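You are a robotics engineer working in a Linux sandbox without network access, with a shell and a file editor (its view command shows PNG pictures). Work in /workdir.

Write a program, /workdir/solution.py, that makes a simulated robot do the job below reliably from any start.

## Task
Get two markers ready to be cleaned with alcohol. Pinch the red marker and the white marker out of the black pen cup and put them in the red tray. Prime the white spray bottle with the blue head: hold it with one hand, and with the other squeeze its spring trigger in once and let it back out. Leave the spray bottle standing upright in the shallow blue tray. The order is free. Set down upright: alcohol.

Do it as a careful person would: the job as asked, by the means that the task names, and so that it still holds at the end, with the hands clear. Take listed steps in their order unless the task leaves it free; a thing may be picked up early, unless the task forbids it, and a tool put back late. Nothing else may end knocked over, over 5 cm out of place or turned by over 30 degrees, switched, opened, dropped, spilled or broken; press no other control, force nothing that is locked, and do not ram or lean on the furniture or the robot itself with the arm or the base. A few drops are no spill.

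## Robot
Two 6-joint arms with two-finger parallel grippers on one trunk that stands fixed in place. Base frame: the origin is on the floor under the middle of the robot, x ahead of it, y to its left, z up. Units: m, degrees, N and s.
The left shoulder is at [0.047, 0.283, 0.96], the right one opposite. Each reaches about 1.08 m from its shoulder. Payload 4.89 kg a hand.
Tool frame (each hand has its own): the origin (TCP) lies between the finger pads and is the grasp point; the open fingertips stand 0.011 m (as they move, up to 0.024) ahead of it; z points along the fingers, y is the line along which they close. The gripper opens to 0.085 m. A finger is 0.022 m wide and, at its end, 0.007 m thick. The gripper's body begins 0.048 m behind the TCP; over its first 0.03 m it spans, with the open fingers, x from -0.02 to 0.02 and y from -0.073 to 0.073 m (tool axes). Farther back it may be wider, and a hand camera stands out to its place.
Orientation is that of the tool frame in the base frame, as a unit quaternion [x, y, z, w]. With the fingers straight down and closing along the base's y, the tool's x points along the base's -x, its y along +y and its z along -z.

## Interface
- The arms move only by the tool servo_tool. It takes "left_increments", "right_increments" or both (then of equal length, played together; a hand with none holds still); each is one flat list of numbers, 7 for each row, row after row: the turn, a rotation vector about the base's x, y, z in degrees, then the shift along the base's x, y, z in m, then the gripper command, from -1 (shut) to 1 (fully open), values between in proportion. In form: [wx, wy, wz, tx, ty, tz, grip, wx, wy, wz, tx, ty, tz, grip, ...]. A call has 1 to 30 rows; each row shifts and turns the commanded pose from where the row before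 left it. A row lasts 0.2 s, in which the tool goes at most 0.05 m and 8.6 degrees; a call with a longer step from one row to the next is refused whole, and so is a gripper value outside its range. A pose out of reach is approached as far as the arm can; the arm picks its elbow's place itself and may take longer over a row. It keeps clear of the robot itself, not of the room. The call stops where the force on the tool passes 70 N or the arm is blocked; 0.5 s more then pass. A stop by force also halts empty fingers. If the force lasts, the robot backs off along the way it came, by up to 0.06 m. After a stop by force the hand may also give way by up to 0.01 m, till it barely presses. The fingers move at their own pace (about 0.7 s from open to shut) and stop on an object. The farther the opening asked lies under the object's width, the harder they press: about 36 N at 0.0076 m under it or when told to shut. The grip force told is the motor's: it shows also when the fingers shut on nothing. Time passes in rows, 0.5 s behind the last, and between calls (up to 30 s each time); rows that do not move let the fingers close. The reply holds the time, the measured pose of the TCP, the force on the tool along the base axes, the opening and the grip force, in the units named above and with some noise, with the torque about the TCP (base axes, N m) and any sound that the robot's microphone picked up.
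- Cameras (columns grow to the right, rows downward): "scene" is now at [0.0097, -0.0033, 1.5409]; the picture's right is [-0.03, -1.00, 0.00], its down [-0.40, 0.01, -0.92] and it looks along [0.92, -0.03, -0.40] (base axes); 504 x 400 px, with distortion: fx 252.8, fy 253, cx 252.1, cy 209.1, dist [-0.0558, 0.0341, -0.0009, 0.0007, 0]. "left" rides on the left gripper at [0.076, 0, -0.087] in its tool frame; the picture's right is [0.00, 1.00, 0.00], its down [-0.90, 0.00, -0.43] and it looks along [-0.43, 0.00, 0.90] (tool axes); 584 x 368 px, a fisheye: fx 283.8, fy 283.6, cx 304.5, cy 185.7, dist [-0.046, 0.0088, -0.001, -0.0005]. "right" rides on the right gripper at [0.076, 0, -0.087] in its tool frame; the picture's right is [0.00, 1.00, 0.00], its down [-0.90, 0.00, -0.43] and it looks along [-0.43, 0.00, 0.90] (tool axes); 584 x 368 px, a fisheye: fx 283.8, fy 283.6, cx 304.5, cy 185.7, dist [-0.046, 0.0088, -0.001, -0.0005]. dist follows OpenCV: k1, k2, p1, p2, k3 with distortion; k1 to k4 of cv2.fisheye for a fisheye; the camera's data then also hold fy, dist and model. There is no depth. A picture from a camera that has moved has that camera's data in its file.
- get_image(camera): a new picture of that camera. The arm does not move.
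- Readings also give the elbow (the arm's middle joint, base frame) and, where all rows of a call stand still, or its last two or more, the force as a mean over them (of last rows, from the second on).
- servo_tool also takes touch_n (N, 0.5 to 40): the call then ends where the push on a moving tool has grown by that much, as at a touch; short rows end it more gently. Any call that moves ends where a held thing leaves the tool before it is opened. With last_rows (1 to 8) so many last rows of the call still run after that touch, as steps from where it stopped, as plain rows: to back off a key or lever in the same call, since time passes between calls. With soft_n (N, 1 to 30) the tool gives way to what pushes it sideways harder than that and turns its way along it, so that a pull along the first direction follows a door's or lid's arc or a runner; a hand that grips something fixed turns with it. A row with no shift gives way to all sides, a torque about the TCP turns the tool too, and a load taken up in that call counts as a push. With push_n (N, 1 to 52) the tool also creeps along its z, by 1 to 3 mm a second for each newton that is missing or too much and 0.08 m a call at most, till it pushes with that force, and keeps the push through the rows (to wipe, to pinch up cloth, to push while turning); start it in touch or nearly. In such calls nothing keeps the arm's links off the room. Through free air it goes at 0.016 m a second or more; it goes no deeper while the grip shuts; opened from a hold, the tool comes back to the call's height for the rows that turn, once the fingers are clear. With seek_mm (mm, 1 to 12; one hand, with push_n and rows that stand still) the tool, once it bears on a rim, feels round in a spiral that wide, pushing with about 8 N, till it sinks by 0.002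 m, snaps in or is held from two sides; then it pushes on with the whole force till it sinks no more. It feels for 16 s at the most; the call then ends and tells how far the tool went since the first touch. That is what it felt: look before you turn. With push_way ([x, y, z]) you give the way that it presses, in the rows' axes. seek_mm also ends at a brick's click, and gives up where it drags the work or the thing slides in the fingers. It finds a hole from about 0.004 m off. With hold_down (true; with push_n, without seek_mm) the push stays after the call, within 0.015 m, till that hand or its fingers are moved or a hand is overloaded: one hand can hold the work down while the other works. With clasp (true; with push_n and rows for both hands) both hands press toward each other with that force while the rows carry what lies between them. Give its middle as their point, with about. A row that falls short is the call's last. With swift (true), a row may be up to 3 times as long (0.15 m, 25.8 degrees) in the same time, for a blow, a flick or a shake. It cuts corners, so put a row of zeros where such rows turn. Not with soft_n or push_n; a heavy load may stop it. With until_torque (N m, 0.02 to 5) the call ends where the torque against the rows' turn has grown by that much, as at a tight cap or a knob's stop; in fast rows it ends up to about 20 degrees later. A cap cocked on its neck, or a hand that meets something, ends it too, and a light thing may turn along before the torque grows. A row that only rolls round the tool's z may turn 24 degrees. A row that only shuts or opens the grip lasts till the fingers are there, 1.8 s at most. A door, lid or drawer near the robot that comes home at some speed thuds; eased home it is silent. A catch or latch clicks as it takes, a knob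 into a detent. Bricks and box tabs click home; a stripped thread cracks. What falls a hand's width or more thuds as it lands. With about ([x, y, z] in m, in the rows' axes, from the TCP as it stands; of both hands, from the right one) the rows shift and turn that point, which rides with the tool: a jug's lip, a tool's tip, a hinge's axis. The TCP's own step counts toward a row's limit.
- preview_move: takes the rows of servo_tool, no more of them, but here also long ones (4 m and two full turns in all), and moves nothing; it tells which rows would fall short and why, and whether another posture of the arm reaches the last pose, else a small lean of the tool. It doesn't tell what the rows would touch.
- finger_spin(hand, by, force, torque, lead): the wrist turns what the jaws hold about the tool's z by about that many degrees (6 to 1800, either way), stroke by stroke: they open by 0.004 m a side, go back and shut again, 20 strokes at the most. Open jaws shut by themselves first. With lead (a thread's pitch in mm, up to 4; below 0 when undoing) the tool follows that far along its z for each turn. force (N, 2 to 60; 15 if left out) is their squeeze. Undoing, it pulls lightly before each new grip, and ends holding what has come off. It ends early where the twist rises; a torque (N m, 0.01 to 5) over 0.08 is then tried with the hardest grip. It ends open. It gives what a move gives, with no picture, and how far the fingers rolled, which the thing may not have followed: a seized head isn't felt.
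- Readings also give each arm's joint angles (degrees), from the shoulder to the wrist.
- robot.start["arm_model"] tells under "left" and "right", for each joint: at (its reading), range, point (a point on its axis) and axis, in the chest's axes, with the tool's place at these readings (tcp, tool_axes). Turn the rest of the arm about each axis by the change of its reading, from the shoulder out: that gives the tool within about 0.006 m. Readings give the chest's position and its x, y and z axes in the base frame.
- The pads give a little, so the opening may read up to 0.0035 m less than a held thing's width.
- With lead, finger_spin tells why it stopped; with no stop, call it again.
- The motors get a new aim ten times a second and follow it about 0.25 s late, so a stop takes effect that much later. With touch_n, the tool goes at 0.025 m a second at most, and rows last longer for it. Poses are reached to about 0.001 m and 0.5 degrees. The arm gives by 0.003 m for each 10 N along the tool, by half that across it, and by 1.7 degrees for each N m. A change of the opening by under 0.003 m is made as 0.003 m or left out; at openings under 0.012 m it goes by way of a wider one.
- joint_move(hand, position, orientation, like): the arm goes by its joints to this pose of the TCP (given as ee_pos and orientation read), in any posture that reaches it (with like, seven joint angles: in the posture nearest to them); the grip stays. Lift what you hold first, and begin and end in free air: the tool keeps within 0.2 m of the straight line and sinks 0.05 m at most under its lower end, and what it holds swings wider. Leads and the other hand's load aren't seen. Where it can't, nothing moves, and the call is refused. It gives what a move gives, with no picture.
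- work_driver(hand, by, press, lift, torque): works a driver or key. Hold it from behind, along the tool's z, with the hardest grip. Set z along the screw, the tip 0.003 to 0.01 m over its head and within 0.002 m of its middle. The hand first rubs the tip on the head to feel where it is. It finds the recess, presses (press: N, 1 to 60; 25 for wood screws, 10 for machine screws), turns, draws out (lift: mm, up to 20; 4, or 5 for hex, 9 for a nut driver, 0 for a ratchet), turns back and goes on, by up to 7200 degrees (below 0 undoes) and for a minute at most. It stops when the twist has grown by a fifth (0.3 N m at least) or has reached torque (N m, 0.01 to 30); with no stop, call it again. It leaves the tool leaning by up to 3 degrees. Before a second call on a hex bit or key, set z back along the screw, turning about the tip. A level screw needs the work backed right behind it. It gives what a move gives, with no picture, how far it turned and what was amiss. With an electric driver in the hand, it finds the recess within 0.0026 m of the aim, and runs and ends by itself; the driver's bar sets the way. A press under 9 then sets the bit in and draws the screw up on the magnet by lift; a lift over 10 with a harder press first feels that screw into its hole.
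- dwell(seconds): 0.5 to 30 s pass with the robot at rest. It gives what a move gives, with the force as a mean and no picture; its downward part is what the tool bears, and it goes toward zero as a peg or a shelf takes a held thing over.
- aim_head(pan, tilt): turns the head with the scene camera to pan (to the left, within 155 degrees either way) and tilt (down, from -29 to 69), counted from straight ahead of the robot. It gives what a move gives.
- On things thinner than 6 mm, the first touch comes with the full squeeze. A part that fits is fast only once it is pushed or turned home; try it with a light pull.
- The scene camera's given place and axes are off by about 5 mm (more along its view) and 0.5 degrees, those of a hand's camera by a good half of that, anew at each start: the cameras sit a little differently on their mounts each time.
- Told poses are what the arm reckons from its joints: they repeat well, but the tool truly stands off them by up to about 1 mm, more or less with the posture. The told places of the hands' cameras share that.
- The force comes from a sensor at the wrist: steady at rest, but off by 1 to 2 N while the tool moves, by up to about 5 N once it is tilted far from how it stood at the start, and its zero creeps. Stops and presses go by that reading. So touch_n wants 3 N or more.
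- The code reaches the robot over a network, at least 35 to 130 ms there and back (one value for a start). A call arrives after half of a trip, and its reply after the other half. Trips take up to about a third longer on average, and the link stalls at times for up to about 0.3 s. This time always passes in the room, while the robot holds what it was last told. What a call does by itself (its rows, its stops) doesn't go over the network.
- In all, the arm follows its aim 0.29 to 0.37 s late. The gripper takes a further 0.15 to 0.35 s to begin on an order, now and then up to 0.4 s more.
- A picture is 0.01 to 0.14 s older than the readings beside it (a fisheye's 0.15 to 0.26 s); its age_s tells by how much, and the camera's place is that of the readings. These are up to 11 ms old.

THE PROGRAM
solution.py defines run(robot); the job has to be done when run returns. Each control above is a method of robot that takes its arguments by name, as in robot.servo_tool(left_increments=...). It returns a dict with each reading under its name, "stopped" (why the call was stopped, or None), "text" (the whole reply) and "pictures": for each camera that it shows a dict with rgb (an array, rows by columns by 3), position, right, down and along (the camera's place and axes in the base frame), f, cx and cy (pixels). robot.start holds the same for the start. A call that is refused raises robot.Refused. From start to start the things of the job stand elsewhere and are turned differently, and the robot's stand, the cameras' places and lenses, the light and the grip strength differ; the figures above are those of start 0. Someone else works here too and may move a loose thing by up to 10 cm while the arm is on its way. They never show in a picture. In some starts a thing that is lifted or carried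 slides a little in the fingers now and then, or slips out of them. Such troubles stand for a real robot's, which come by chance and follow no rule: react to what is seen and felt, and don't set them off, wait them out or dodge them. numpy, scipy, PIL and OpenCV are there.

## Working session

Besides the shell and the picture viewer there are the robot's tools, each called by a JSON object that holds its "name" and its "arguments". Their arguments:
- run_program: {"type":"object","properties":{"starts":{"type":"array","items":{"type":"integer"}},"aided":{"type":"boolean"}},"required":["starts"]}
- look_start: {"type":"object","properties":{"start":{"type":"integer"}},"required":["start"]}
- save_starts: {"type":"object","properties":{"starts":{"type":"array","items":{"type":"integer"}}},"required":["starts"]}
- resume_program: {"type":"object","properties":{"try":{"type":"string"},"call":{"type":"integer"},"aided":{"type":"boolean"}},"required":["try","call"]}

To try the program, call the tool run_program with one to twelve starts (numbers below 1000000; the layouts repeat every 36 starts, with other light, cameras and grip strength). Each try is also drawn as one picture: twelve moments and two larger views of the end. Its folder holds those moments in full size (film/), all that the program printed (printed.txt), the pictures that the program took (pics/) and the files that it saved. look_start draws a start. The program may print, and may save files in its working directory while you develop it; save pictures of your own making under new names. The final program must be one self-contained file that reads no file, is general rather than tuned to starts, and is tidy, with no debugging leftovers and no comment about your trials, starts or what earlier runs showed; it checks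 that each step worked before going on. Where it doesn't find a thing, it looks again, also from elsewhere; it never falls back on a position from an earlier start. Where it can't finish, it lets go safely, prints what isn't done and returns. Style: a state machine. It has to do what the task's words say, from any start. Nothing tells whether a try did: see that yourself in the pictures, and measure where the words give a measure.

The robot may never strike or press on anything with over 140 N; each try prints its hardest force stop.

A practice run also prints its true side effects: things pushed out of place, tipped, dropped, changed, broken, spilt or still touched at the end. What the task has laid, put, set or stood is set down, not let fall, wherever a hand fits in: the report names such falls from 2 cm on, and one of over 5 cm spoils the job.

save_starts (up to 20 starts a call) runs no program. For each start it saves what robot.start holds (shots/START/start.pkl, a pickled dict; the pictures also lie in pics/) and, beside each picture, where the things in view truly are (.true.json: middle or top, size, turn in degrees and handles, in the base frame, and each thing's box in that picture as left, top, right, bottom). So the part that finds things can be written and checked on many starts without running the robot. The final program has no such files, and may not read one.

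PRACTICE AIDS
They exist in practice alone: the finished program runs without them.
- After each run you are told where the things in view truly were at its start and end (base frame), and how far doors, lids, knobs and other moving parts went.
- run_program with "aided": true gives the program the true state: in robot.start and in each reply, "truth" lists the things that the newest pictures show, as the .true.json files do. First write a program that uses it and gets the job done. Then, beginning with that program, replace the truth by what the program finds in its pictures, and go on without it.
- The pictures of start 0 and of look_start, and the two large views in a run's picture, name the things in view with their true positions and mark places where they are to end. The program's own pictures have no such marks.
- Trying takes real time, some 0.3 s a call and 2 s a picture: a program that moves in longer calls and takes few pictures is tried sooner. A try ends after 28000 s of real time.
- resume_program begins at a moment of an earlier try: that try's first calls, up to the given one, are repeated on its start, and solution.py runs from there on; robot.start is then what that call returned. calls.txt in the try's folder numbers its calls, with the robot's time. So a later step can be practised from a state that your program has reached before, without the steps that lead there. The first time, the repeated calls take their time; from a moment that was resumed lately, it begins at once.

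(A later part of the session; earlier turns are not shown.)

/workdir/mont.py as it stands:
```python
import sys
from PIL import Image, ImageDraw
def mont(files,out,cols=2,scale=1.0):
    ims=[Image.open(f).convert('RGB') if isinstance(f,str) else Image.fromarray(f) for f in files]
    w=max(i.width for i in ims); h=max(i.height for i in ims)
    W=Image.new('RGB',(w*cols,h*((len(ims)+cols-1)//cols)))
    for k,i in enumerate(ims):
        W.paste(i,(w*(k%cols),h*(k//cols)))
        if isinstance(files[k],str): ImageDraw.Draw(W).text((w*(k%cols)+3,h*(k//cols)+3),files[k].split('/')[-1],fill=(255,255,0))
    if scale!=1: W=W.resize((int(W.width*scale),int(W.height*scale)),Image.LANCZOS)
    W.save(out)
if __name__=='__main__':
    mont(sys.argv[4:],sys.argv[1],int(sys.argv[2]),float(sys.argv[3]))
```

{"name": "run_program", "arguments": {"starts": [135,136,137,138,139,140,141,142,143,144,145,146]}}

```text
start 135: the program ran to its end; ended at 543 s after 184 calls; force stops 0; side effects: none; picture: runs/043_start135/film.png
truly, at the start (base frame, m): alcohol sprayer middle [0.994, -0.221, 1.156], turned -72.0 degrees; alcohol sprayer trigger middle [0.985, -0.193, 1.217], turned to -0.0 degrees (shut 0.0, open 20.0); drip tray top [0.675, -0.125, 1.054], turned 42.0 degrees; marker pen middle [0.824, 0.13, 1.129], turned 0.0 degrees; red tray middle [0.61, 0.336, 1.067], turned 51.0 degrees; marker pen middle [0.803, 0.142, 1.129], turned 0.0 degrees; wet resin figure middle [0.631, -0.165, 1.08], turned -138.0 degrees; drip tray middle [0.675, -0.125, 1.062], turned 42.0 degrees; wet resin figure middle [0.705, -0.098, 1.08], turned -138.0 degrees
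truly, at the end (base frame, m): alcohol sprayer middle [0.661, -0.122, 1.16], turned -55.0 degrees; alcohol sprayer trigger middle [0.644, -0.097, 1.221], turned to -0.0 degrees (shut 0.0, open 20.0); drip tray top [0.675, -0.125, 1.054], turned 42.0 degrees; marker pen middle [0.595, 0.348, 1.061], turned 143.0 degrees; red tray middle [0.61, 0.336, 1.067], turned 51.0 degrees; marker pen middle [0.62, 0.328, 1.061], turned -40.0 degrees
truly, parts that move: alcohol sprayer trigger turns from 0 (shut) to 20 (open) degrees: -0 at the start, -0 to 20 on the way, -0 at the end
Both markers lie in the red tray, and the primed spray bottle stands in the blue tray.

start 136: the program ran to its end; ended at 550 s after 183 calls; force stops 0; side effects: none; picture: runs/043_start136/film.png
truly, at the start (base frame, m): alcohol sprayer middle [1.02, -0.145, 1.156], turned -78.0 degrees; alcohol sprayer trigger middle [1.014, -0.116, 1.217], turned to -0.0 degrees (shut 0.0, open 20.0); drip tray top [0.69, -0.309, 1.054], turned 138.0 degrees; marker pen middle [0.774, 0.13, 1.129], turned 0.0 degrees; red tray middle [0.852, 0.509, 1.067], turned 111.0 degrees; marker pen middle [0.753, 0.142, 1.129], turned 0.0 degrees; wet resin figure middle [0.66, -0.282, 1.08], turned -42.0 degrees; pen cup middle [0.76, 0.13, 1.097], turned 0.0 degrees; drip tray middle [0.69, -0.309, 1.062], turned 138.0 degrees
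truly, at the end (base frame, m): alcohol sprayer middle [0.705, -0.31, 1.16], turned -140.0 degrees; alcohol sprayer trigger middle [0.728, -0.291, 1.221], turned to -0.0 degrees (shut 0.0, open 20.0); drip tray top [0.69, -0.309, 1.054], turned 138.0 degrees; marker pen middle [0.874, 0.518, 1.061], turned -161.0 degrees; red tray middle [0.852, 0.509, 1.067], turned 111.0 degrees; marker pen middle [0.832, 0.502, 1.061], turned -160.0 degrees
truly, parts that move: alcohol sprayer trigger turns from 0 (shut) to 20 (open) degrees: -0 at the start, -0 to 20 on the way, -0 at the end
Both markers lie in the red tray, and the primed spray bottle stands in the blue tray.

start 137: the program ran to its end; ended at 513 s after 174 calls; force stops 0; side effects: none; picture: runs/043_start137/film.png
truly, at the start (base frame, m): alcohol sprayer middle [0.762, -0.055, 1.156], turned 142.0 degrees; alcohol sprayer trigger middle [0.786, -0.073, 1.217], turned to -0.0 degrees (shut 0.0, open 20.0); marker pen middle [0.774, 0.18, 1.129], turned 0.0 degrees; red tray middle [0.649, 0.497, 1.067], turned -50.0 degrees; marker pen middle [0.753, 0.192, 1.129], turned 0.0 degrees
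truly, at the end (base frame, m): alcohol sprayer middle [0.941, -0.325, 1.16], turned 122.0 degrees; alcohol sprayer trigger middle [0.956, -0.35, 1.221], turned to -0.0 degrees (shut 0.0, open 20.0); drip tray top [0.928, -0.327, 1.054], turned -133.0 degrees; marker pen middle [0.631, 0.479, 1.061], turned 39.0 degrees; red tray middle [0.649, 0.497, 1.067], turned -50.0 degrees; marker pen middle [0.662, 0.506, 1.061], turned 40.0 degrees
truly, parts that move: alcohol sprayer trigger turns from 0 (shut) to 20 (open) degrees: -0 at the start, -0 to 20 on the way, -0 at the end
Both markers lie in the red tray, and the primed spray bottle stands in the blue tray.

start 138: the program ran to its end; ended at 532 s after 181 calls; force stops 0; side effects: none; picture: runs/043_start138/film.png
truly, at the start (base frame, m): alcohol sprayer middle [1.044, -0.159, 1.156], turned 71.0 degrees; alcohol sprayer trigger middle [1.034, -0.187, 1.217], turned to -0.0 degrees (shut 0.0, open 20.0); drip tray top [0.67, -0.383, 1.054], turned 80.0 degrees; marker pen middle [0.824, 0.13, 1.129], turned 0.0 degrees; red tray middle [0.925, 0.455, 1.067], turned -105.0 degrees; marker pen middle [0.803, 0.142, 1.129], turned 0.0 degrees; wet resin figure middle [0.677, -0.344, 1.08], turned -100.0 degrees; pen cup middle [0.81, 0.13, 1.097], turned 0.0 degrees
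truly, at the end (base frame, m): alcohol sprayer middle [0.679, -0.395, 1.16], turned 170.0 degrees; alcohol sprayer trigger middle [0.708, -0.4, 1.221], turned to -0.0 degrees (shut 0.0, open 20.0); drip tray top [0.67, -0.383, 1.054], turned 80.0 degrees; marker pen middle [0.937, 0.449, 1.061], turned -174.0 degrees; red tray middle [0.92, 0.456, 1.067], turned -105.0 degrees; marker pen middle [0.9, 0.459, 1.061], turned -24.0 degrees
truly, parts that move: alcohol sprayer trigger turns from 0 (shut) to 20 (open) degrees: -0 at the start, -0 to 20 on the way, -0 at the end
Both markers lie in the red tray, and the primed spray bottle stands in the blue tray.

start 139: the program ran to its end; ended at 448 s after 156 calls; force stops 0; side effects: none; picture: runs/043_start139/film.png
truly, at the start (base frame, m): alcohol sprayer middle [0.885, -0.135, 1.156], turned 178.0 degrees; alcohol sprayer trigger middle [0.915, -0.137, 1.217], turned to -0.0 degrees (shut 0.0, open 20.0); drip tray top [0.807, -0.311, 1.054], turned 74.0 degrees; marker pen middle [0.824, 0.13, 1.129], turned 0.0 degrees; red tray middle [0.874, 0.364, 1.067], turned -136.0 degrees; marker pen middle [0.803, 0.142, 1.129], turned 0.0 degrees; pen cup middle [0.81, 0.13, 1.097], turned 0.0 degrees
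truly, at the end (base frame, m): alcohol sprayer middle [0.812, -0.323, 1.16], turned 164.0 degrees; alcohol sprayer trigger middle [0.841, -0.331, 1.221], turned to -0.0 degrees (shut 0.0, open 20.0); drip tray top [0.807, -0.311, 1.054], turned 74.0 degrees; marker pen middle [0.883, 0.353, 1.061], turned -48.0 degrees; red tray middle [0.874, 0.364, 1.067], turned -136.0 degrees; marker pen middle [0.858, 0.38, 1.061], turned -47.0 degrees
truly, parts that move: alcohol sprayer trigger turns from 0 (shut) to 20 (open) degrees: -0 at the start, -0 to 20 on the way, -0 at the end
Both markers lie in the red tray, and the primed spray bottle stands in the blue tray.

start 140: the program ran to its end; ended at 437 s after 149 calls; force stops 0; side effects: none; picture: runs/043_start140/film.png
truly, at the start (base frame, m): alcohol sprayer middle [0.676, -0.159, 1.156], turned -121.0 degrees; alcohol sprayer trigger middle [0.691, -0.133, 1.217], turned to -0.0 degrees (shut 0.0, open 20.0); drip tray top [0.784, -0.477, 1.054], turned -52.0 degrees; marker pen middle [0.774, 0.08, 1.129], turned 0.0 degrees; red tray middle [0.797, 0.379, 1.067], turned -107.0 degrees; marker pen middle [0.753, 0.092, 1.129], turned 0.0 degrees
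truly, at the end (base frame, m): alcohol sprayer middle [0.792, -0.463, 1.16], turned -150.0 degrees; alcohol sprayer trigger middle [0.818, -0.448, 1.221], turned to -0.0 degrees (shut 0.0, open 20.0); drip tray top [0.784, -0.477, 1.054], turned -53.0 degrees; marker pen middle [0.78, 0.382, 1.061], turned -29.0 degrees; red tray middle [0.797, 0.379, 1.067], turned -107.0 degrees; marker pen middle [0.819, 0.371, 1.061], turned -18.0 degrees
truly, parts that move: alcohol sprayer trigger turns from 0 (shut) to 20 (open) degrees: -0 at the start, -0 to 20 on the way, -0 at the end
Both markers lie in the red tray, and the primed spray bottle stands in the blue tray.

start 141: the program ran to its end; ended at 573 s after 186 calls; force stops 0; side effects: none; picture: runs/043_start141/film.png
truly, at the start (base frame, m): alcohol sprayer middle [0.995, -0.18, 1.156], turned 87.0 degrees; alcohol sprayer trigger middle [0.993, -0.21, 1.217], turned to -0.0 degrees (shut 0.0, open 20.0); drip tray top [0.693, -0.291, 1.054], turned -129.0 degrees; marker pen middle [0.824, 0.13, 1.129], turned 0.0 degrees; red tray middle [1.006, 0.425, 1.067], turned 61.0 degrees; marker pen middle [0.803, 0.142, 1.129], turned 0.0 degrees; wet resin figure middle [0.668, -0.322, 1.08], turned 51.0 degrees; drip tray middle [0.693, -0.291, 1.062], turned -129.0 degrees; wet resin figure middle [0.731, -0.244, 1.08], turned 51.0 degrees
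truly, at the end (base frame, m): alcohol sprayer middle [0.692, -0.281, 1.16], turned 155.0 degrees; alcohol sprayer trigger middle [0.719, -0.293, 1.221], turned to -0.0 degrees (shut 0.0, open 20.0); drip tray top [0.693, -0.291, 1.054], turned -129.0 degrees; marker pen middle [0.994, 0.431, 1.061], turned -44.0 degrees; red tray middle [1.006, 0.425, 1.067], turned 62.0 degrees; marker pen middle [1.017, 0.415, 1.061], turned -42.0 degrees
truly, parts that move: alcohol sprayer trigger turns from 0 (shut) to 20 (open) degrees: -0 at the start, -0 to 20 on the way, -0 at the end
Both markers lie in the red tray, and the primed spray bottle stands in the blue tray.

start 142: the program ran to its end; ended at 554 s after 176 calls; force stops 0; side effects: none; picture: runs/043_start142/film.png
truly, at the start (base frame, m): alcohol sprayer middle [0.854, -0.179, 1.156], turned 22.0 degrees; alcohol sprayer trigger middle [0.827, -0.191, 1.217], turned to -0.0 degrees (shut 0.0, open 20.0); marker pen middle [0.874, 0.18, 1.129], turned 0.0 degrees; red tray middle [0.747, 0.445, 1.067], turned -152.0 degrees; marker pen middle [0.853, 0.192, 1.129], turned 0.0 degrees
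truly, at the end (base frame, m): alcohol sprayer middle [0.903, -0.432, 1.16], turned -117.0 degrees; alcohol sprayer trigger middle [0.916, -0.405, 1.221], turned to -0.0 degrees (shut 0.0, open 20.0); drip tray top [0.909, -0.443, 1.054], turned -19.0 degrees; marker pen middle [0.756, 0.425, 1.061], turned -63.0 degrees; red tray middle [0.747, 0.445, 1.067], turned -152.0 degrees; marker pen middle [0.739, 0.458, 1.061], turned -64.0 degrees
truly, parts that move: alcohol sprayer trigger turns from 0 (shut) to 20 (open) degrees: -0 at the start, -0 to 20 on the way, -0 at the end
Both markers lie in the red tray, and the primed spray bottle stands in the blue tray.

start 143: the program ran to its end; ended at 535 s after 180 calls; force stops 0; side effects: none; picture: runs/043_start143/film.png
truly, at the start (base frame, m): alcohol sprayer middle [0.991, -0.094, 1.156], turned -64.0 degrees; alcohol sprayer trigger middle [0.978, -0.067, 1.217], turned to -0.0 degrees (shut 0.0, open 20.0); drip tray top [0.597, -0.298, 1.054], turned -153.0 degrees; marker pen middle [0.774, 0.18, 1.129], turned 0.0 degrees; red tray middle [0.809, 0.522, 1.067], turned -98.0 degrees; marker pen middle [0.753, 0.192, 1.129], turned 0.0 degrees; wet resin figure middle [0.561, -0.316, 1.08], turned 27.0 degrees; pen cup middle [0.76, 0.18, 1.097], turned 0.0 degrees; drip tray middle [0.597, -0.298, 1.062], turned -153.0 degrees; wet resin figure middle [0.651, -0.271, 1.08], turned 27.0 degrees
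truly, at the end (base frame, m): alcohol sprayer middle [0.601, -0.281, 1.16], turned -71.0 degrees; alcohol sprayer trigger middle [0.591, -0.252, 1.221], turned to -0.0 degrees (shut 0.0, open 20.0); drip tray top [0.597, -0.298, 1.054], turned -153.0 degrees; marker pen middle [0.798, 0.523, 1.061], turned 173.0 degrees; red tray middle [0.809, 0.522, 1.067], turned -98.0 degrees; marker pen middle [0.831, 0.518, 1.061], turned -9.0 degrees; wet resin figure middle [0.561, -0.316, 1.08], turned 27.0 degrees
truly, parts that move: alcohol sprayer trigger turns from 0 (shut) to 20 (open) degrees: -0 at the start, -0 to 20 on the way, -0 at the end
Both markers lie in the red tray, and the primed spray bottle stands in the blue tray.

start 144: the program ran to its end; ended at 585 s after 191 calls; force stops 0; side effects: none; picture: runs/043_start144/film.png
truly, at the start (base frame, m): alcohol sprayer middle [0.686, 0.008, 1.156], turned 61.0 degrees; alcohol sprayer trigger middle [0.672, -0.018, 1.217], turned to -0.0 degrees (shut 0.0, open 20.0); drip tray top [0.688, -0.376, 1.054], turned -63.0 degrees; marker pen middle [0.824, 0.13, 1.129], turned 0.0 degrees; red tray middle [0.914, 0.451, 1.067], turned 163.0 degrees; marker pen middle [0.803, 0.142, 1.129], turned 0.0 degrees; wet resin figure middle [0.661, -0.322, 1.08], turned 117.0 degrees; pen cup middle [0.81, 0.13, 1.097], turned 0.0 degrees
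truly, at the end (base frame, m): alcohol sprayer middle [0.671, -0.371, 1.16], turned 18.0 degrees; alcohol sprayer trigger middle [0.642, -0.38, 1.221], turned to -0.0 degrees (shut 0.0, open 20.0); drip tray top [0.688, -0.376, 1.054], turned -63.0 degrees; marker pen middle [0.919, 0.472, 1.061], turned -110.0 degrees; red tray middle [0.914, 0.451, 1.067], turned 163.0 degrees; marker pen middle [0.91, 0.44, 1.061], turned -107.0 degrees
truly, parts that move: alcohol sprayer trigger turns from 0 (shut) to 20 (open) degrees: -0 at the start, -0 to 20 on the way, -0 at the end
Both markers lie in the red tray, and the primed spray bottle stands in the blue tray.

start 145: the program ran to its end; ended at 454 s after 154 calls; force stops 0; side effects: none; picture: runs/043_start145/film.png
truly, at the start (base frame, m): alcohol sprayer middle [0.926, -0.051, 1.156], turned 44.0 degrees; alcohol sprayer trigger middle [0.905, -0.072, 1.217], turned to -0.0 degrees (shut 0.0, open 20.0); drip tray top [0.695, -0.234, 1.054], turned 47.0 degrees; marker pen middle [0.824, 0.08, 1.129], turned 0.0 degrees; red tray middle [0.855, 0.287, 1.067], turned 155.0 degrees; marker pen middle [0.803, 0.092, 1.129], turned 0.0 degrees; wet resin figure middle [0.654, -0.278, 1.08], turned -133.0 degrees; drip tray middle [0.695, -0.234, 1.062], turned 47.0 degrees; wet resin figure middle [0.722, -0.205, 1.08], turned -133.0 degrees; pen cup middle [0.81, 0.08, 1.097], turned 0.0 degrees
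truly, at the end (base frame, m): alcohol sprayer middle [0.663, -0.228, 1.16], turned -28.0 degrees; alcohol sprayer trigger middle [0.636, -0.214, 1.221], turned to -0.0 degrees (shut 0.0, open 20.0); drip tray top [0.695, -0.234, 1.054], turned 47.0 degrees; marker pen middle [0.847, 0.274, 1.061], turned -117.0 degrees; red tray middle [0.855, 0.287, 1.067], turned 155.0 degrees; marker pen middle [0.863, 0.307, 1.061], turned -116.0 degrees
truly, parts that move: alcohol sprayer trigger turns from 0 (shut) to 20 (open) degrees: -0 at the start, -0 to 20 on the way, -0 at the end
Both markers lie in the red tray, and the primed spray bottle stands in the blue tray.

start 146: the program ran to its end; ended at 539 s after 177 calls; force stops 0; side effects: none; picture: runs/043_start146/film.png
truly, at the start (base frame, m): alcohol sprayer middle [0.904, 0.023, 1.156], turned 115.0 degrees; drip tray top [0.717, -0.282, 1.054], turned 128.0 degrees; marker pen middle [0.824, 0.18, 1.129], turned 0.0 degrees; red tray middle [0.634, 0.419, 1.067], turned -145.0 degrees; marker pen middle [0.803, 0.192, 1.129], turned 0.0 degrees; wet resin figure middle [0.693, -0.25, 1.08], turned -52.0 degrees; drip tray middle [0.717, -0.282, 1.062], turned 128.0 degrees
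truly, at the end (base frame, m): alcohol sprayer middle [0.712, -0.295, 1.16], turned -158.0 degrees; alcohol sprayer trigger middle [0.74, -0.284, 1.221], turned to -0.0 degrees (shut 0.0, open 20.0); drip tray top [0.717, -0.282, 1.054], turned 128.0 degrees; marker pen middle [0.624, 0.436, 1.061], turned 123.0 degrees; red tray middle [0.634, 0.419, 1.067], turned -145.0 degrees; marker pen middle [0.647, 0.403, 1.061], turned 124.0 degrees
truly, parts that move: alcohol sprayer trigger turns from 0 (shut) to 20 (open) degrees: -0 at the start, -0 to 20 on the way, -0 at the end
Both markers lie in the red tray, and the primed spray bottle stands in the blue tray.
```

```bash
cd /workdir; for d in runs/043_*; do echo "$d: $(cat $d/printed.txt | tr '\n' '|' | cut -c1-400)"; done; ls runs/043_start145 runs/043_start145/film; grep -n "TRAY\|BLUE" solution.py | head -30
```

```text
runs/043_start135: Both markers lie in the red tray, and the primed spray bottle stands in the blue tray.|
runs/043_start136: Both markers lie in the red tray, and the primed spray bottle stands in the blue tray.|
runs/043_start137: Both markers lie in the red tray, and the primed spray bottle stands in the blue tray.|
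runs/043_start138: Both markers lie in the red tray, and the primed spray bottle stands in the blue tray.|
runs/043_start139: Both markers lie in the red tray, and the primed spray bottle stands in the blue tray.|
runs/043_start140: Both markers lie in the red tray, and the primed spray bottle stands in the blue tray.|
runs/043_start141: Both markers lie in the red tray, and the primed spray bottle stands in the blue tray.|
runs/043_start142: Both markers lie in the red tray, and the primed spray bottle stands in the blue tray.|
runs/043_start143: Both markers lie in the red tray, and the primed spray bottle stands in the blue tray.|
runs/043_start144: Both markers lie in the red tray, and the primed spray bottle stands in the blue tray.|
runs/043_start145: Both markers lie in the red tray, and the primed spray bottle stands in the blue tray.|
runs/043_start146: Both markers lie in the red tray, and the primed spray bottle stands in the blue tray.|
runs/043_start145:
calls.txt
film
film.png
pics
printed.txt
solution.py

runs/043_start145/film:
00_0s.png
01_13s.png
02_36s.png
03_69s.png
04_97s.png
05_135s.png
06_162s.png
07_200s.png
08_253s.png
09_318s.png
10_386s.png
11_454s.png
170:    return Shape([Prism(half, TRAY_CORNER, 0, height, wall=TRAY_WALL)],
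171:                 [Part(colour, boxed(half, TRAY_CORNER, (0.003, 0), (0, height)), 64)])
178:RED_HALF, BLUE_HALF = (0.100, 0.065), (0.120, 0.070)
179:TRAY_CORNER, TRAY_WALL, TRAY_FLOOR = 0.018, 0.004, 0.004
443:FIGURES = Shape([Prism(BLUE_HALF, TRAY_CORNER, 0, FIGURE_HEIGHT)])
459:        self.blue_tray = Thing("blue tray", tray_shape("teal", BLUE_HALF, 0.025))
474:        return triple(points[..., 0], points[..., 1], DESK + TRAY_FLOOR * raised)
681:    inside = -np.maximum(*(rim_distance(middle + sign * MARKER_HALF * axis, RED_HALF, TRAY_CORNER) for sign in (-1, 1)))
682:    inside -= TRAY_WALL + MARKER_RADIUS
757:TRAY_HOVER = FIGURE_HEIGHT + BOTTLE_SAG + 0.003
852:    middles, poses, gaps = triple(xs, ys, TRAY_FLOOR), [], []
857:        gap = -rim_distance(middles[:, None] + outline, BLUE_HALF, TRAY_CORNER).max(axis=1) - TRAY_WALL - 0.001
874:    cost = grip_cost(world, grip, poses[usable], TRAY_HOVER, 0.002) + 14 * shortfall(gaps[usable], 0.008)
1303:REACH, STRAY, NEAR = 1.3, 0.25, 0.13
1412:        places = grid(np.zeros(2), REACH, 0.01) if thing.pose is None else grid(thing.place, STRAY, 0.01)
1428:        places = grid(tray.place, BLUE_HALF[0], 0.003)
1877:        picture = self.carry_in_view(self.first_route([shifted(foot, TRAY_HOVER * UP) @ self.grip.pose])[1])
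```

View /workdir/runs/043_start145/film.png

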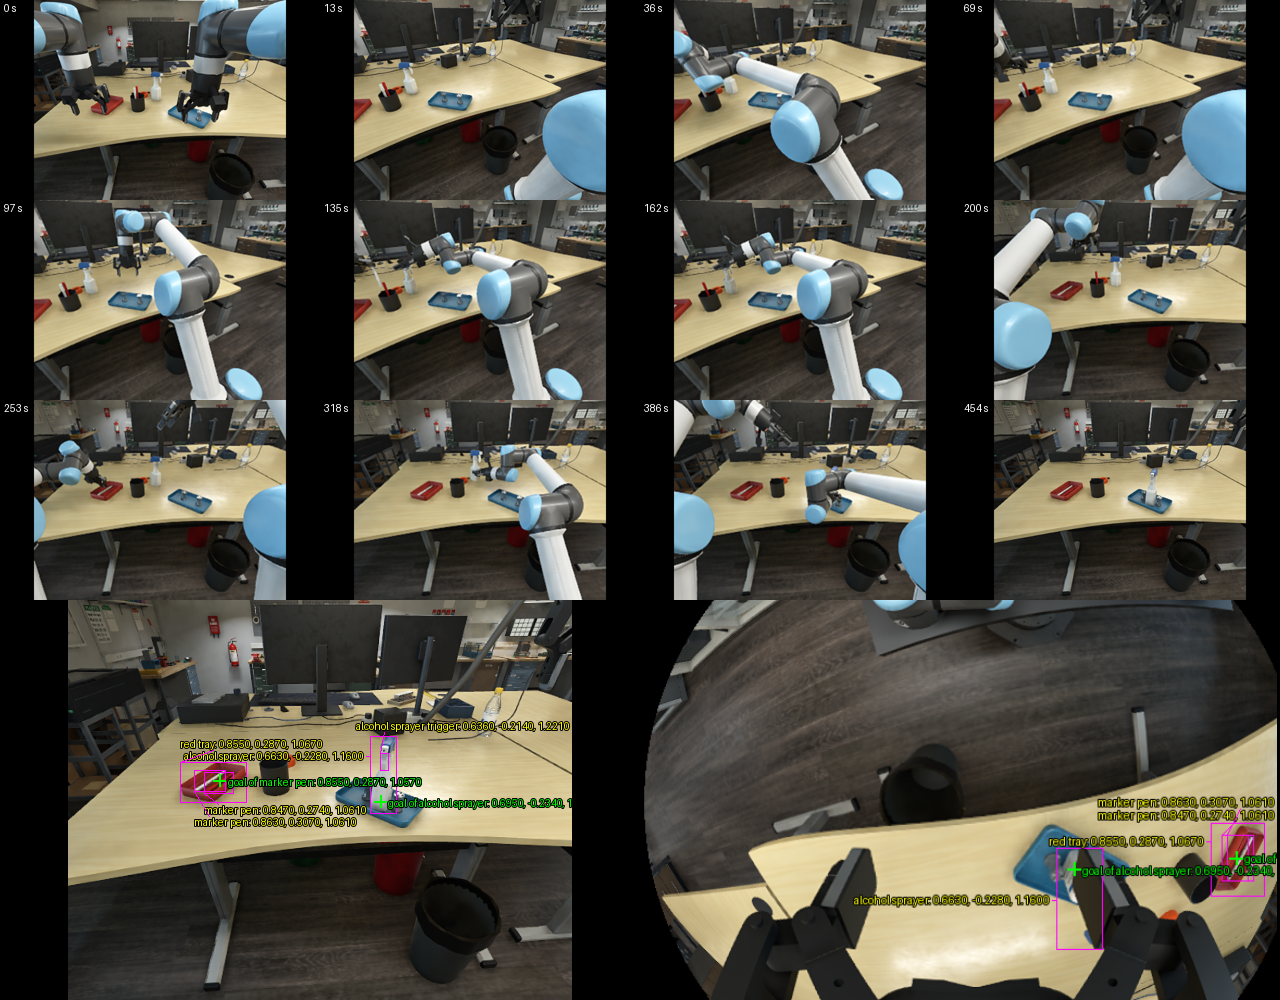

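View /workdir/runs/043_start138/film.png

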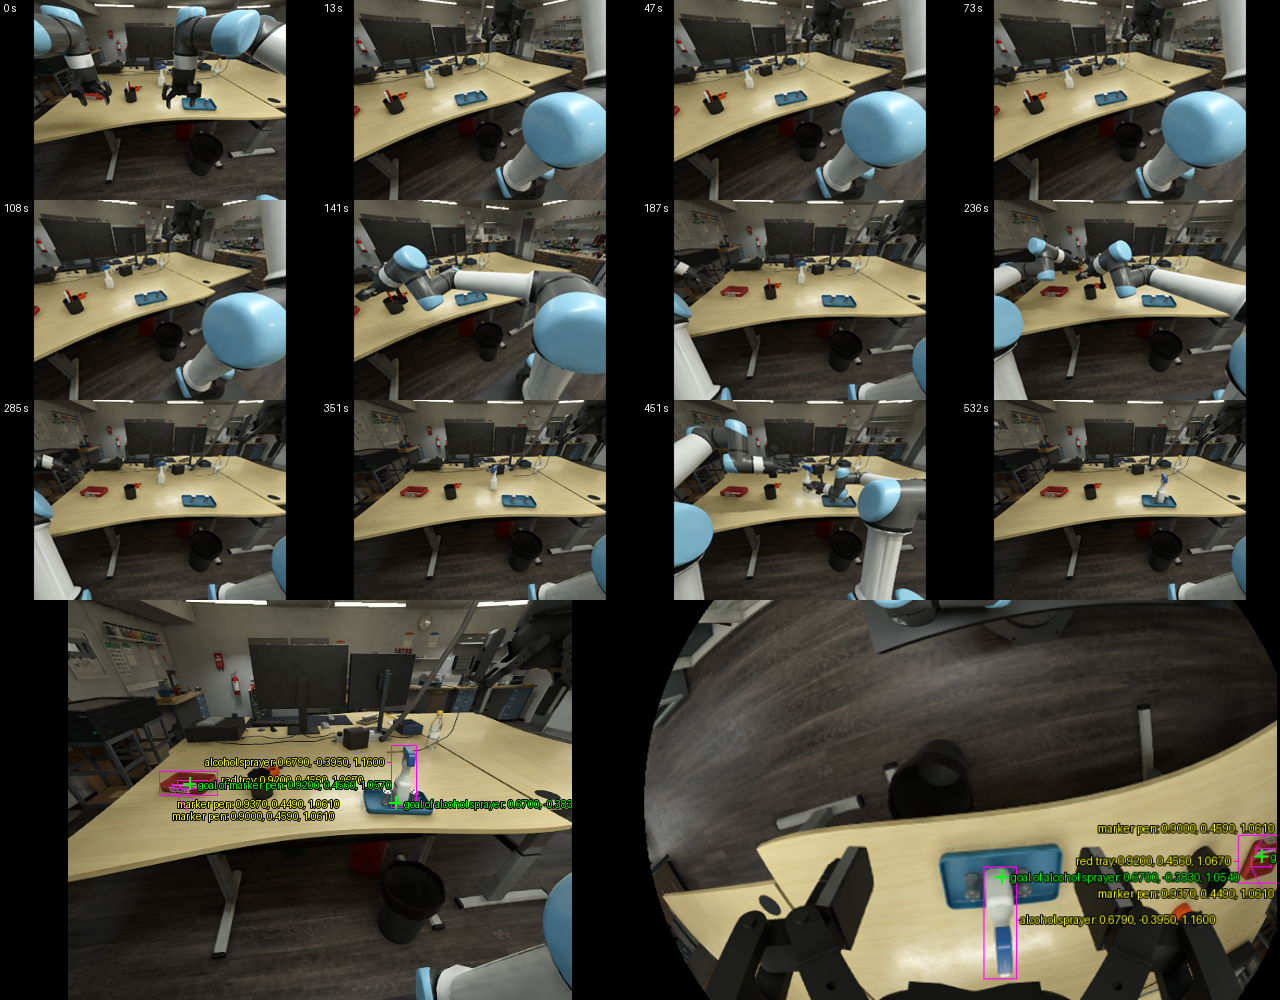

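```bash
cd /workdir && sed -n 45,115p runs/043_start138/calls.txt | cut -c1-150; ls runs/043_start138/pics | tr '\n' ' '
```

```text
45 120.1 s servo_tool
46 122.8 s servo_tool
47 126.3 s servo_tool
48 131.9 s servo_tool
49 134.0 s servo_tool
50 140.7 s servo_tool
51 140.7 s get_image
52 140.8 s get_image
53 145.3 s servo_tool
54 147.8 s servo_tool
55 149.5 s servo_tool
56 152.0 s servo_tool
57 154.2 s servo_tool
58 159.8 s servo_tool
59 165.1 s servo_tool
60 166.4 s aim_head
61 166.5 s get_image
62 169.7 s servo_tool
63 175.4 s servo_tool
64 175.5 s get_image
65 177.3 s servo_tool
66 182.2 s servo_tool
67 186.9 s servo_tool
68 186.9 s get_image
69 191.1 s servo_tool
70 191.2 s get_image
71 195.7 s servo_tool
72 197.4 s servo_tool
73 197.5 s get_image
74 201.3 s servo_tool
75 201.3 s get_image
76 207.3 s servo_tool
77 207.4 s get_image
78 210.6 s servo_tool
79 216.7 s servo_tool
80 218.8 s servo_tool
81 218.9 s get_image
82 222.7 s servo_tool
83 225.4 s servo_tool
84 228.9 s servo_tool
85 234.4 s servo_tool
86 236.5 s servo_tool
87 242.8 s servo_tool
88 242.8 s get_image
89 242.9 s get_image
90 247.6 s servo_tool
91 250.1 s servo_tool
92 251.8 s servo_tool
93 254.3 s servo_tool
94 256.6 s servo_tool
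95 262.1 s servo_tool
96 267.4 s servo_tool
97 268.5 s aim_head
98 268.5 s get_image
99 271.8 s servo_tool
100 276.9 s servo_tool
101 276.9 s get_image
102 282.1 s servo_tool
103 282.2 s get_image
104 284.9 s servo_tool
105 289.8 s servo_tool
106 289.8 s get_image
107 297.2 s servo_tool
108 303.3 s servo_tool
109 303.4 s get_image
110 308.2 s servo_tool
111 310.9 s servo_tool
112 313.0 s servo_tool
113 317.8 s servo_tool
114 317.8 s get_image
115 317.9 s get_image
000_left.json 000_left.png 000_right.json 000_right.png 000_scene.json 000_scene.png 005_scene.json 005_scene.png 007_scene.json 007_scene.png 009_scene.json 009_scene.png 012_right.json 012_right.png 016_right.json 016_right.png 021_right.json 021_right.png 025_left.json 025_left.png 028_left.json 028_left.png 032_left.json 032_left.png 036_left.json 036_left.png 039_left.json 039_left.png 041_left.json 041_left.png 045_right.json 045_right.png 048_right.json 048_right.png 052_right.json 052_right.png 058_left.json 058_left.png 068_right.json 068_right.png 069_left.json 069_left.png 080_scene.json 080_scene.png 084_left.json 084_left.png 089_left.json 089_left.png 091_left.json 091_left.png 095_left.json 095_left.png 097_left.json 097_left.png 099_left.json 099_left.png 104_left.json 104_left.png 113_right.json 113_right.png 114_left.json 114_left.png 125_scene.json 125_scene.png 128_left.json 128_left.png 130_left.json 130_left.png 134_left.json 134_left.png 138_right.json 138_right.png 143_left.json 143_left.png 144_right.json 144_right.png 156_scene.json 156_scene.png 158_right.json 158_right.png 160_right.json 160_right.png 163_right.json 163_right.png 169_right.json 169_right.png 179_left.json 179_left.png 180_right.json 180_right.png 193_left.json 193_left.png 194_right.json 194_right.png 205_scene.json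 205_scene.png 207_right.json 207_right.png 211_right.json 211_right.png 217_right.json 217_right.png 
```

```bash
cd /workdir && cat src/g_job.py
```

```text
# ---------------------------------------------------------------- the job

class State(Enum):
    SURVEY = auto()
    SEARCH = auto()
    MEASURE = auto()
    CHOOSE = auto()
    PINCH_MARKER = auto()
    LAY_MARKER = auto()
    TAKE_BOTTLE = auto()
    PRIME_BOTTLE = auto()
    STAND_BOTTLE = auto()
    PUT_ASIDE = auto()
    RECOVER = auto()
    FINISH = auto()
    DONE = auto()


MOST_SETBACKS, MOST_STEPS = 14, 220
SQUEEZE, SQUEEZED = 0.040, (0.044, 0.055)


class Job:
    """The state machine. Each state has a method of its name, which returns the next state."""

    def __init__(self, robot):
        self.world = World()
        self.driver = Driver(robot, self.world)
        self.eyes = Eyes(robot, self.world)
        self.front = robot.start["head pan, tilt"][0]
        self.grips = standing_grips(self.world)
        self.grip = self.taken_from = None
        self.set_down, self.primed = set(), False
        self.missed = []
        self.mapped = False

    def run(self):
        state, setbacks, steps = State.SEARCH, 0, 0
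        while state is not State.DONE:
            steps += 1
            if setbacks > MOST_SETBACKS or steps > MOST_STEPS:
                state = State.FINISH
            try:
                state = getattr(self, state.name.lower())()
            except Setback as setback:
                print(f"{state.name}: {setback}")
                state, setbacks = State.RECOVER, setbacks + 1
                self.world.unrest = min(0.3 * setbacks, 2.0)

    @property
    def wanted(self):
        """The things of the job, but for those that two whole searches have not found."""
        return [thing for thing in self.world.fixtures + self.world.markers if self.missed.count(thing) < 2]

    @property
    def missing(self):
        return [thing for thing in self.wanted if thing.pose is None]

    @property
    def waiting(self):
        """The markers that are still to be laid in the red tray."""
        return [marker for marker in self.world.markers if marker.measured and not self.delivered(marker)]

    def choose(self):
        """Takes the next step of the job, from what is seen to be done."""
        world = self.world
        if self.missing:
            return State.SEARCH
        if not all(thing.measured for thing in self.wanted):
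            return State.MEASURE
        if self.waiting and world.cup.measured and world.red_tray.measured:
            return State.PINCH_MARKER
        if world.bottle.measured and world.blue_tray.measured:
            if not (self.primed and self.delivered(world.bottle)):
                return State.TAKE_BOTTLE
        return State.FINISH

    def delivered(self, thing):
        """Whether the thing was set down by hand and is seen to rest in its tray, the bottle upright."""
        bottle = thing is self.world.bottle
        if thing not in self.set_down or not thing.measured or bottle and not thing.upright:
            return False
        tray = self.world.blue_tray if bottle else self.world.red_tray
        return np.all(tray.surrounds(placed(thing.pose, thing.shape.load[:, :3])))

    # Looking

    @property
    def holder(self):
        return next((arm for arm in self.world.arms if arm.held), None)

    def park_others(self, arm=None):
        for other in self.world.arms:
            if other is not arm and not other.held:
                self.driver.park(other)

    def glance(self, turn=0.0):
        self.driver.aim_head(self.front + turn)
        return self.eyes.shoot("scene")

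    def inspect(self, target, distance, elevation, subjects=(), count=3):
        """Pictures of a place, taken by a hand camera from different sides."""
        arms, pictures = self.world.arms, []
        for _ in range(count):
            sights = [unit(target - picture.position) for picture in pictures]
            arm, joints = plan_view(self.world, arms, target, distance, elevation, subjects, sights)
            arms = [arm]
            self.park_others(arm)
            self.driver.set_width(arm, OPEN)
            self.driver.travel(arm, joints)
            pictures.append(self.eyes.shoot(arm.name))
        return pictures

    def confirm(self, thing, pictures):
        """Makes sure that a thing, and the vessel in which it rests, are still where they were measured."""
        for subject in {thing: None, self.world.vessel_of(thing): None}:
            if subject.measured and self.eyes.has_moved(subject, pictures, 0.012):
                self.world.mistrust(subject)
                raise Setback(f"the {subject.name} is not where it was")

    def survey(self):
        """Checks from the head that nothing has been moved, and places anew what has."""
        self.park_others()
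        pictures = [self.glance()]
        for thing in self.world.things([self.holder and self.holder.held]):
            if thing in self.world.fixtures:
                if thing.doubt < ROUGH and self.eyes.has_moved(thing, pictures, 0.025):
                    self.world.mistrust(thing)
                if thing.doubt == ROUGH:
                    self.eyes.locate(thing, pictures)
        return State.PUT_ASIDE if self.holder else State.CHOOSE

    def search(self):
        """Looks for what is missing: from the head, then with a hand camera from high over the desk."""
        world = self.world
        self.park_others()
        for turns in ((25, 0, -25), (-65, -45), (45, 65)):
            if missing := [thing for thing in self.missing if thing in world.fixtures]:
                pictures = [self.glance(turn) for turn in turns]
                if not self.mapped:
                    self.eyes.map_desk(pictures)
                    self.mapped = True
                for thing in missing:
                    self.eyes.locate(thing, pictures)
        for marker in world.markers:
            if marker in self.missing and not marker.misses and world.cup.pose is not None:
                marker.pose, marker.doubt = shifted(world.cup.pose, MARKER_HALF * UP), ROUGH
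        turn, reach = combinations([0, 28, -28], [0.7, 0.95])
        places = reach[:, None] * way(self.front + turn) + DESK * UP
        if last_seen := [thing.misses[0] for thing in self.missing if thing.misses]:
            places = places[np.argsort(cdist(places, last_seen).min(axis=1))]
        for place in places:
            if self.missing:
                pictures = self.inspect(place, 0.45, 65, count=1)
                for thing in self.missing:
                    self.eyes.locate(thing, pictures)
        if missing := self.missing:
            self.missed += missing
            for thing in missing:
                thing.misses = []
            raise Setback("nowhere to be seen: " + ", ".join(f"the {thing.name}" for thing in missing))
        return State.CHOOSE

    def measure(self):
        """Measures the first thing whose pose is in doubt, and the markers beside it."""
        world = self.world
        thing = next(thing for thing in self.wanted if not thing.measured)
        place, tall = world.floor(thing.middle), thing.middle[2] > DESK + 0.04
        markers = [marker for marker in world.things()
                   if marker in world.markers and np.linalg.norm(world.floor(marker.place) - place) < 0.06]
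        pictures = self.inspect(place + 0.11 * tall * UP, 0.27, 35 if tall else 60, [thing, *markers])
        self.confirm(thing, pictures)
        for subject in [thing, *markers]:
            if not subject.measured:
                self.eyes.measure(subject, pictures)
        if thing.measured and np.linalg.norm(world.floor(thing.middle) - place) > 0.06:
            thing.doubt = SLIGHT
        elif not thing.measured:
            thing.misses.append(world.floor(thing.place))
            thing.pose = None
            raise Setback(f"the {thing.name} is not where it should be")
        return State.CHOOSE

    # Carrying

    def first_route(self, poses):
        """The number of the first of these tool poses to which the held thing can be carried, and the legs to it."""
        arm = self.holder
        upright = arm.held is self.world.bottle and arm.held.pose[2, 2] > 0.9
        for number, pose in enumerate(poses):
            for level in (True,) if upright else (True, False):
                if legs := self.world.route(arm, arm.inverse(pose, arm.flipped), level):
                    return number, legs
        raise Setback(f"there is no way to carry the {arm.held.name}")

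    def carry_in_view(self, legs=None, earlier=()):
        """Carries the held thing along the legs, if any, and returns a picture of it from the other hand."""
        arm, viewer = self.holder, self.world.other(self.holder)
        legs = legs or [np.array([arm.joints] * 2)]
        target = placed(arm.forward(legs[-1][-1]), arm.load[:, :3]).mean(axis=0)
        elevation = 25 if arm.held is self.world.bottle else 45
        sights = [unit(target - picture.position) for picture in earlier]
        try:
            _, joints = plan_view(self.world, [viewer], target, 0.3, elevation, [arm.held], sights, legs)
        except Setback:
            joints = REST[viewer.flipped]
        self.driver.set_width(viewer, OPEN)
        self.driver.travel(viewer, joints)
        self.driver.follow(arm, legs)
        return self.eyes.shoot(viewer.name)

    def has_slid(self, side_view):
        """Whether the held thing has slid in the fingers. A second side view makes sure, and tells how it sits."""
        arm = self.holder
        own_view = self.eyes.shoot(arm.name)
        if self.eyes.find_slid(arm, own_view, [side_view]) is None:
            return False
        pose = self.eyes.find_slid(arm, own_view, [side_view, self.carry_in_view(earlier=[side_view])])
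        if pose is None:
            return False
        arm.held.pose, arm.hold = pose, np.linalg.inv(arm.pose) @ pose
        if arm.held is self.world.bottle:
            self.grip = self.grip.slid()
        return True

    def let_down(self, pose, tray=None):
        """Lowers the held thing till it is borne, at about this pose of the tool, lets go and draws the hand clear."""
        driver, arm = self.driver, self.holder
        thing = arm.held
        early = driver.feel(arm, shifted(pose, 0.012 * UP), TOUCH)
        if early and tray:
            self.world.mistrust(tray)
            raise Setback(f"the {thing.name} touched something above the floor of the {tray.name}")
        if not early and not driver.feel(arm, shifted(pose, -0.015 * UP), TOUCH, step=0.002):
            raise Setback(f"the {thing.name} did not touch down")
        driver.straight(arm, shifted(arm.pose, 0.0007 * UP))
        self.set_down.add(thing)
        if thing is self.world.bottle:
            self.leave_bottle(arm)
        else:
            driver.release(arm, PINCH_RELEASE)
            driver.straight(arm, shifted(arm.pose, LAY_HOVER * UP))

    def leave_bottle(self, arm):
        """Opens the hand and draws it back. If the bottle has slid, the fingers first sink from under its head."""
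        driver = self.driver
        excess = arm.pose[2, 3] - self.world.floor(arm.held.place)[2] - max(self.grip.first_pose[2, 3], BELOW_TRIGGER)
        if excess > 0.004 and arm.width < 2 * NECK_RADIUS + 0.006:
            driver.release(arm, NARROW)
            driver.feel(arm, shifted(arm.pose, -excess * UP), TOUCH)
        driver.release(arm, self.grip.opening)
        driver.straight(arm, backed(arm.pose, GRIP_RUN), 0.3)

    def put_aside(self):
        """Puts the held thing on bare desk, where it can be taken anew; or else the bottle back where it was."""
        world, arm = self.world, self.holder
        self.has_slid(self.carry_in_view())
        self.park_others()
        if bottle := arm.held is world.bottle:
            feet = [*itertools.islice(plan_regrip(world, self.grip, self.remaining_costs()), 8), self.taken_from]
            poses, hover = [foot @ self.grip.pose for foot in feet], GRIP_LIFT
        else:
            poses, hover = [lay.pose for lay in itertools.islice(plan_lay_aside(world, arm), 4)], LAY_HOVER
        number, legs = self.first_route(shifted(pose, hover * UP) for pose in poses)
        self.driver.follow(arm, legs)
        self.let_down(poses[number])
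        if bottle and number == len(poses) - 1:
            raise Setback("the bottle had to be put back")
        return State.SURVEY

    # The markers

    def pinch_marker(self):
        """Pinches the marker that is easiest to get at, and draws it up clear of the cup."""
        world, driver, waiting = self.world, self.driver, self.waiting
        plans = [(plan, marker) for marker in waiting if (plan := plan_pinch(world, marker))]
        if not plans:
            for marker in waiting:
                self.set_down.add(marker)
                marker.doubt = SLIGHT
            raise Setback("there is no way to pinch a marker")
        (_, arm, flipped, pose, lift), marker = min(plans, key=lambda pair: pair[0].cost)
        self.park_others(arm)
        driver.set_width(arm, PINCH_OPEN)
        driver.travel(arm, arm.inverse(backed(pose, PINCH_RUN), flipped))
        self.confirm(marker, [self.eyes.shoot(arm.name)])
        hold = np.linalg.inv(pose) @ marker.pose
        self.take(arm, marker, pose, 2 * MARKER_RADIUS, hold)
        for other in waiting:
            other.doubt = SLIGHT * (other is not marker)
        driver.straight(arm, shifted(arm.pose, lift))
        return State.LAY_MARKER

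    def take(self, arm, thing, pose, width, hold):
        self.set_down.discard(thing)
        if self.driver.feel(arm, pose):
            self.world.mistrust(thing)
            raise Setback(f"the hand bumped into something at the {thing.name}")
        self.driver.grasp(arm, thing, width, hold)

    def lay_marker(self):
        """Lays the held marker flat on the floor of the red tray."""
        world, arm = self.world, self.holder
        lay = plan_lay(world, arm, arm.flipped, arm.held, arm.hold, world.red_tray.pose)
        if not lay:
            raise Setback("there is no way to lay the marker in the tray")
        picture = self.carry_in_view(self.first_route([shifted(lay.pose, LAY_HOVER * UP)])[1])
        if self.has_slid(picture):
            return State.LAY_MARKER
        self.confirm(world.red_tray, [picture])
        self.let_down(lay.pose, world.red_tray)
        return State.SURVEY

    # The bottle

    def remaining_costs(self):
        """For each grip, what the rest of the job costs once the bottle is held with it, without a new grip."""
        spots = tray_spots(self.world) if self.world.blue_tray.measured else None
        return {grip: grip.cost + (plan_stand(self.world, grip, spots)[0] if spots else 0)
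                if self.primed or grip.frees_trigger else np.inf for grip in self.grips}

    def needs_regrip(self, grip):
        return not (self.world.bottle.upright and (self.primed or grip.frees_trigger))

    def best_grip(self):
        """The grip with which to take the bottle now, if there is one that the job can go on from."""
        world, remaining = self.world, self.remaining_costs()
        if world.bottle.upright:
            regrip = min(*remaining.values(), 100) + REGRIP_COST
            after = {grip: min(cost, regrip + grip.cost + 1.5 * (not grip.frees_trigger and not self.primed))
                     for grip, cost in remaining.items()}
        else:
            after = {grip: grip.cost + 4 * (grip.width < 2 * BODY_HALF[1])
                     for grip in self.grips + fetching_grips(world) if grip.fetches or not grip.flipped}
        costs = {grip: 2 * grip_cost(world, grip, world.bottle.pose[None])[0] + cost + whim
                 for (grip, cost), whim in zip(after.items(), world.whim(len(after)))}
        for grip in sorted(costs, key=costs.get)[:8]:
            if np.isfinite(costs[grip]):
                if not self.needs_regrip(grip) or next(plan_regrip(world, grip, remaining), None) is not None:
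                    return grip
        return None

    def take_bottle(self):
        """Grips the bottle and lifts it."""
        driver, bottle = self.driver, self.world.bottle
        grip = self.grip = self.best_grip()
        if not grip:
            self.world.mistrust(bottle)
            raise Setback("there is no way to grip the bottle")
        arm, pose = grip.arm, bottle.pose @ grip.pose
        self.park_others(arm)
        driver.set_width(arm, grip.opening)
        driver.travel(arm, arm.inverse(backed(pose, GRIP_RUN), grip.flipped))
        self.confirm(bottle, [self.eyes.shoot(arm.name)])
        self.taken_from = bottle.pose
        self.take(arm, bottle, pose, grip.width, np.linalg.inv(grip.pose))
        driver.straight(arm, shifted(arm.pose, GRIP_LIFT * UP))
        if self.needs_regrip(grip):
            return State.PUT_ASIDE
        return State.STAND_BOTTLE if self.primed else State.PRIME_BOTTLE

    def prime_bottle(self):
        """Holds the bottle low over the desk, while the other hand squeezes the trigger once and lets it back out."""
        world, driver, bottle = self.world, self.driver, self.world.bottle
        holder, presser = self.holder, world.other(self.holder)
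        driver.travel(presser, REST[True])
        driver.set_width(presser, OPEN)
        plans = list(itertools.islice(plan_priming(world, self.grip), 6))
        number, legs = self.first_route(foot @ self.grip.pose for foot, _ in plans)
        reach = plans[number][1]
        driver.follow(holder, legs)
        waiting = presser.inverse(bottle.pose @ backed(reach, TRIGGER_RUN), True)
        driver.travel(presser, waiting)
        if self.has_slid(self.eyes.shoot(presser.name)):
            return State.PRIME_BOTTLE if self.grip.frees_trigger else State.PUT_ASIDE
        driver.travel(presser, waiting)
        if driver.feel(presser, bottle.pose @ reach, TOUCH):
            raise Setback("the hand bumped into the bottle")
        try:
            driver.set_width(presser, SQUEEZE)
        finally:
            width = presser.width
            self.primed = "click" in driver.heard or SQUEEZED[0] < width < SQUEEZED[1]
            driver.set_width(presser, OPEN)
        if driver.feel(presser, backed(presser.pose, TRIGGER_RUN)):
            raise Setback("the hand caught on the bottle")
        if not self.primed:
            raise Setback(f"the trigger did not go in: the fingers shut at {width:.3f} m")
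        driver.park(presser)
        return State.STAND_BOTTLE

    def stand_bottle(self):
        """Stands the held bottle where the blue tray has the most room."""
        world = self.world
        cost, foot = plan_stand(world, self.grip, tray_spots(world))
        if foot is None or cost + self.grip.cost > min(self.remaining_costs().values()) + REGRIP_COST + 1:
            return State.PUT_ASIDE
        picture = self.carry_in_view(self.first_route([shifted(foot, TRAY_HOVER * UP) @ self.grip.pose])[1])
        if self.has_slid(picture):
            return State.STAND_BOTTLE
        self.confirm(world.blue_tray, [picture])
        self.let_down(foot @ self.grip.pose, world.blue_tray)
        return State.SURVEY

    # What goes wrong, and the end

    def recover(self):
        """Draws the hands clear. Fingers that have lost their load may have shut on a thin part of it."""
        for arm in sorted(self.world.arms, key=lambda arm: bool(arm.held)):
            if not arm.held and arm.asked_width == 0 and arm.width > 0.002:
                self.driver.let_go(arm)
            self.driver.back_out(arm)
        return State.SURVEY

    def finish(self):
        """Lets go of what is still held, parks the arms, and tells what is done."""
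        world = self.world
        for _ in range(2):
            if self.holder:
                with suppress(Setback):
                    self.put_aside()
        for arm in world.arms:
            with suppress(Setback):
                if arm.held:
                    self.driver.let_go(arm)
                    self.driver.back_out(arm)
                self.driver.park(arm)
        undone = [f"the {marker.name} is not in the red tray" for marker in world.markers if not self.delivered(marker)]
        undone += ["the spray bottle is not primed"] * (not self.primed)
        undone += ["the spray bottle does not stand in the blue tray"] * (not self.delivered(world.bottle))
        print("Not done: " + "; ".join(undone) + "." if undone else
              "Both markers lie in the red tray, and the primed spray bottle stands in the blue tray.")
        return State.DONE


def run(robot):
    Job(robot).run()
```

```bash
cd /workdir && P=runs/043_start138/pics; python3 mont.py /tmp/m138.png 3 0.8 $P/080_scene.png $P/084_left.png $P/089_left.png $P/091_left.png $P/113_right.png $P/114_left.png $P/128_left.png $P/130_left.png $P/134_left.png
```

```text
(no output)
```

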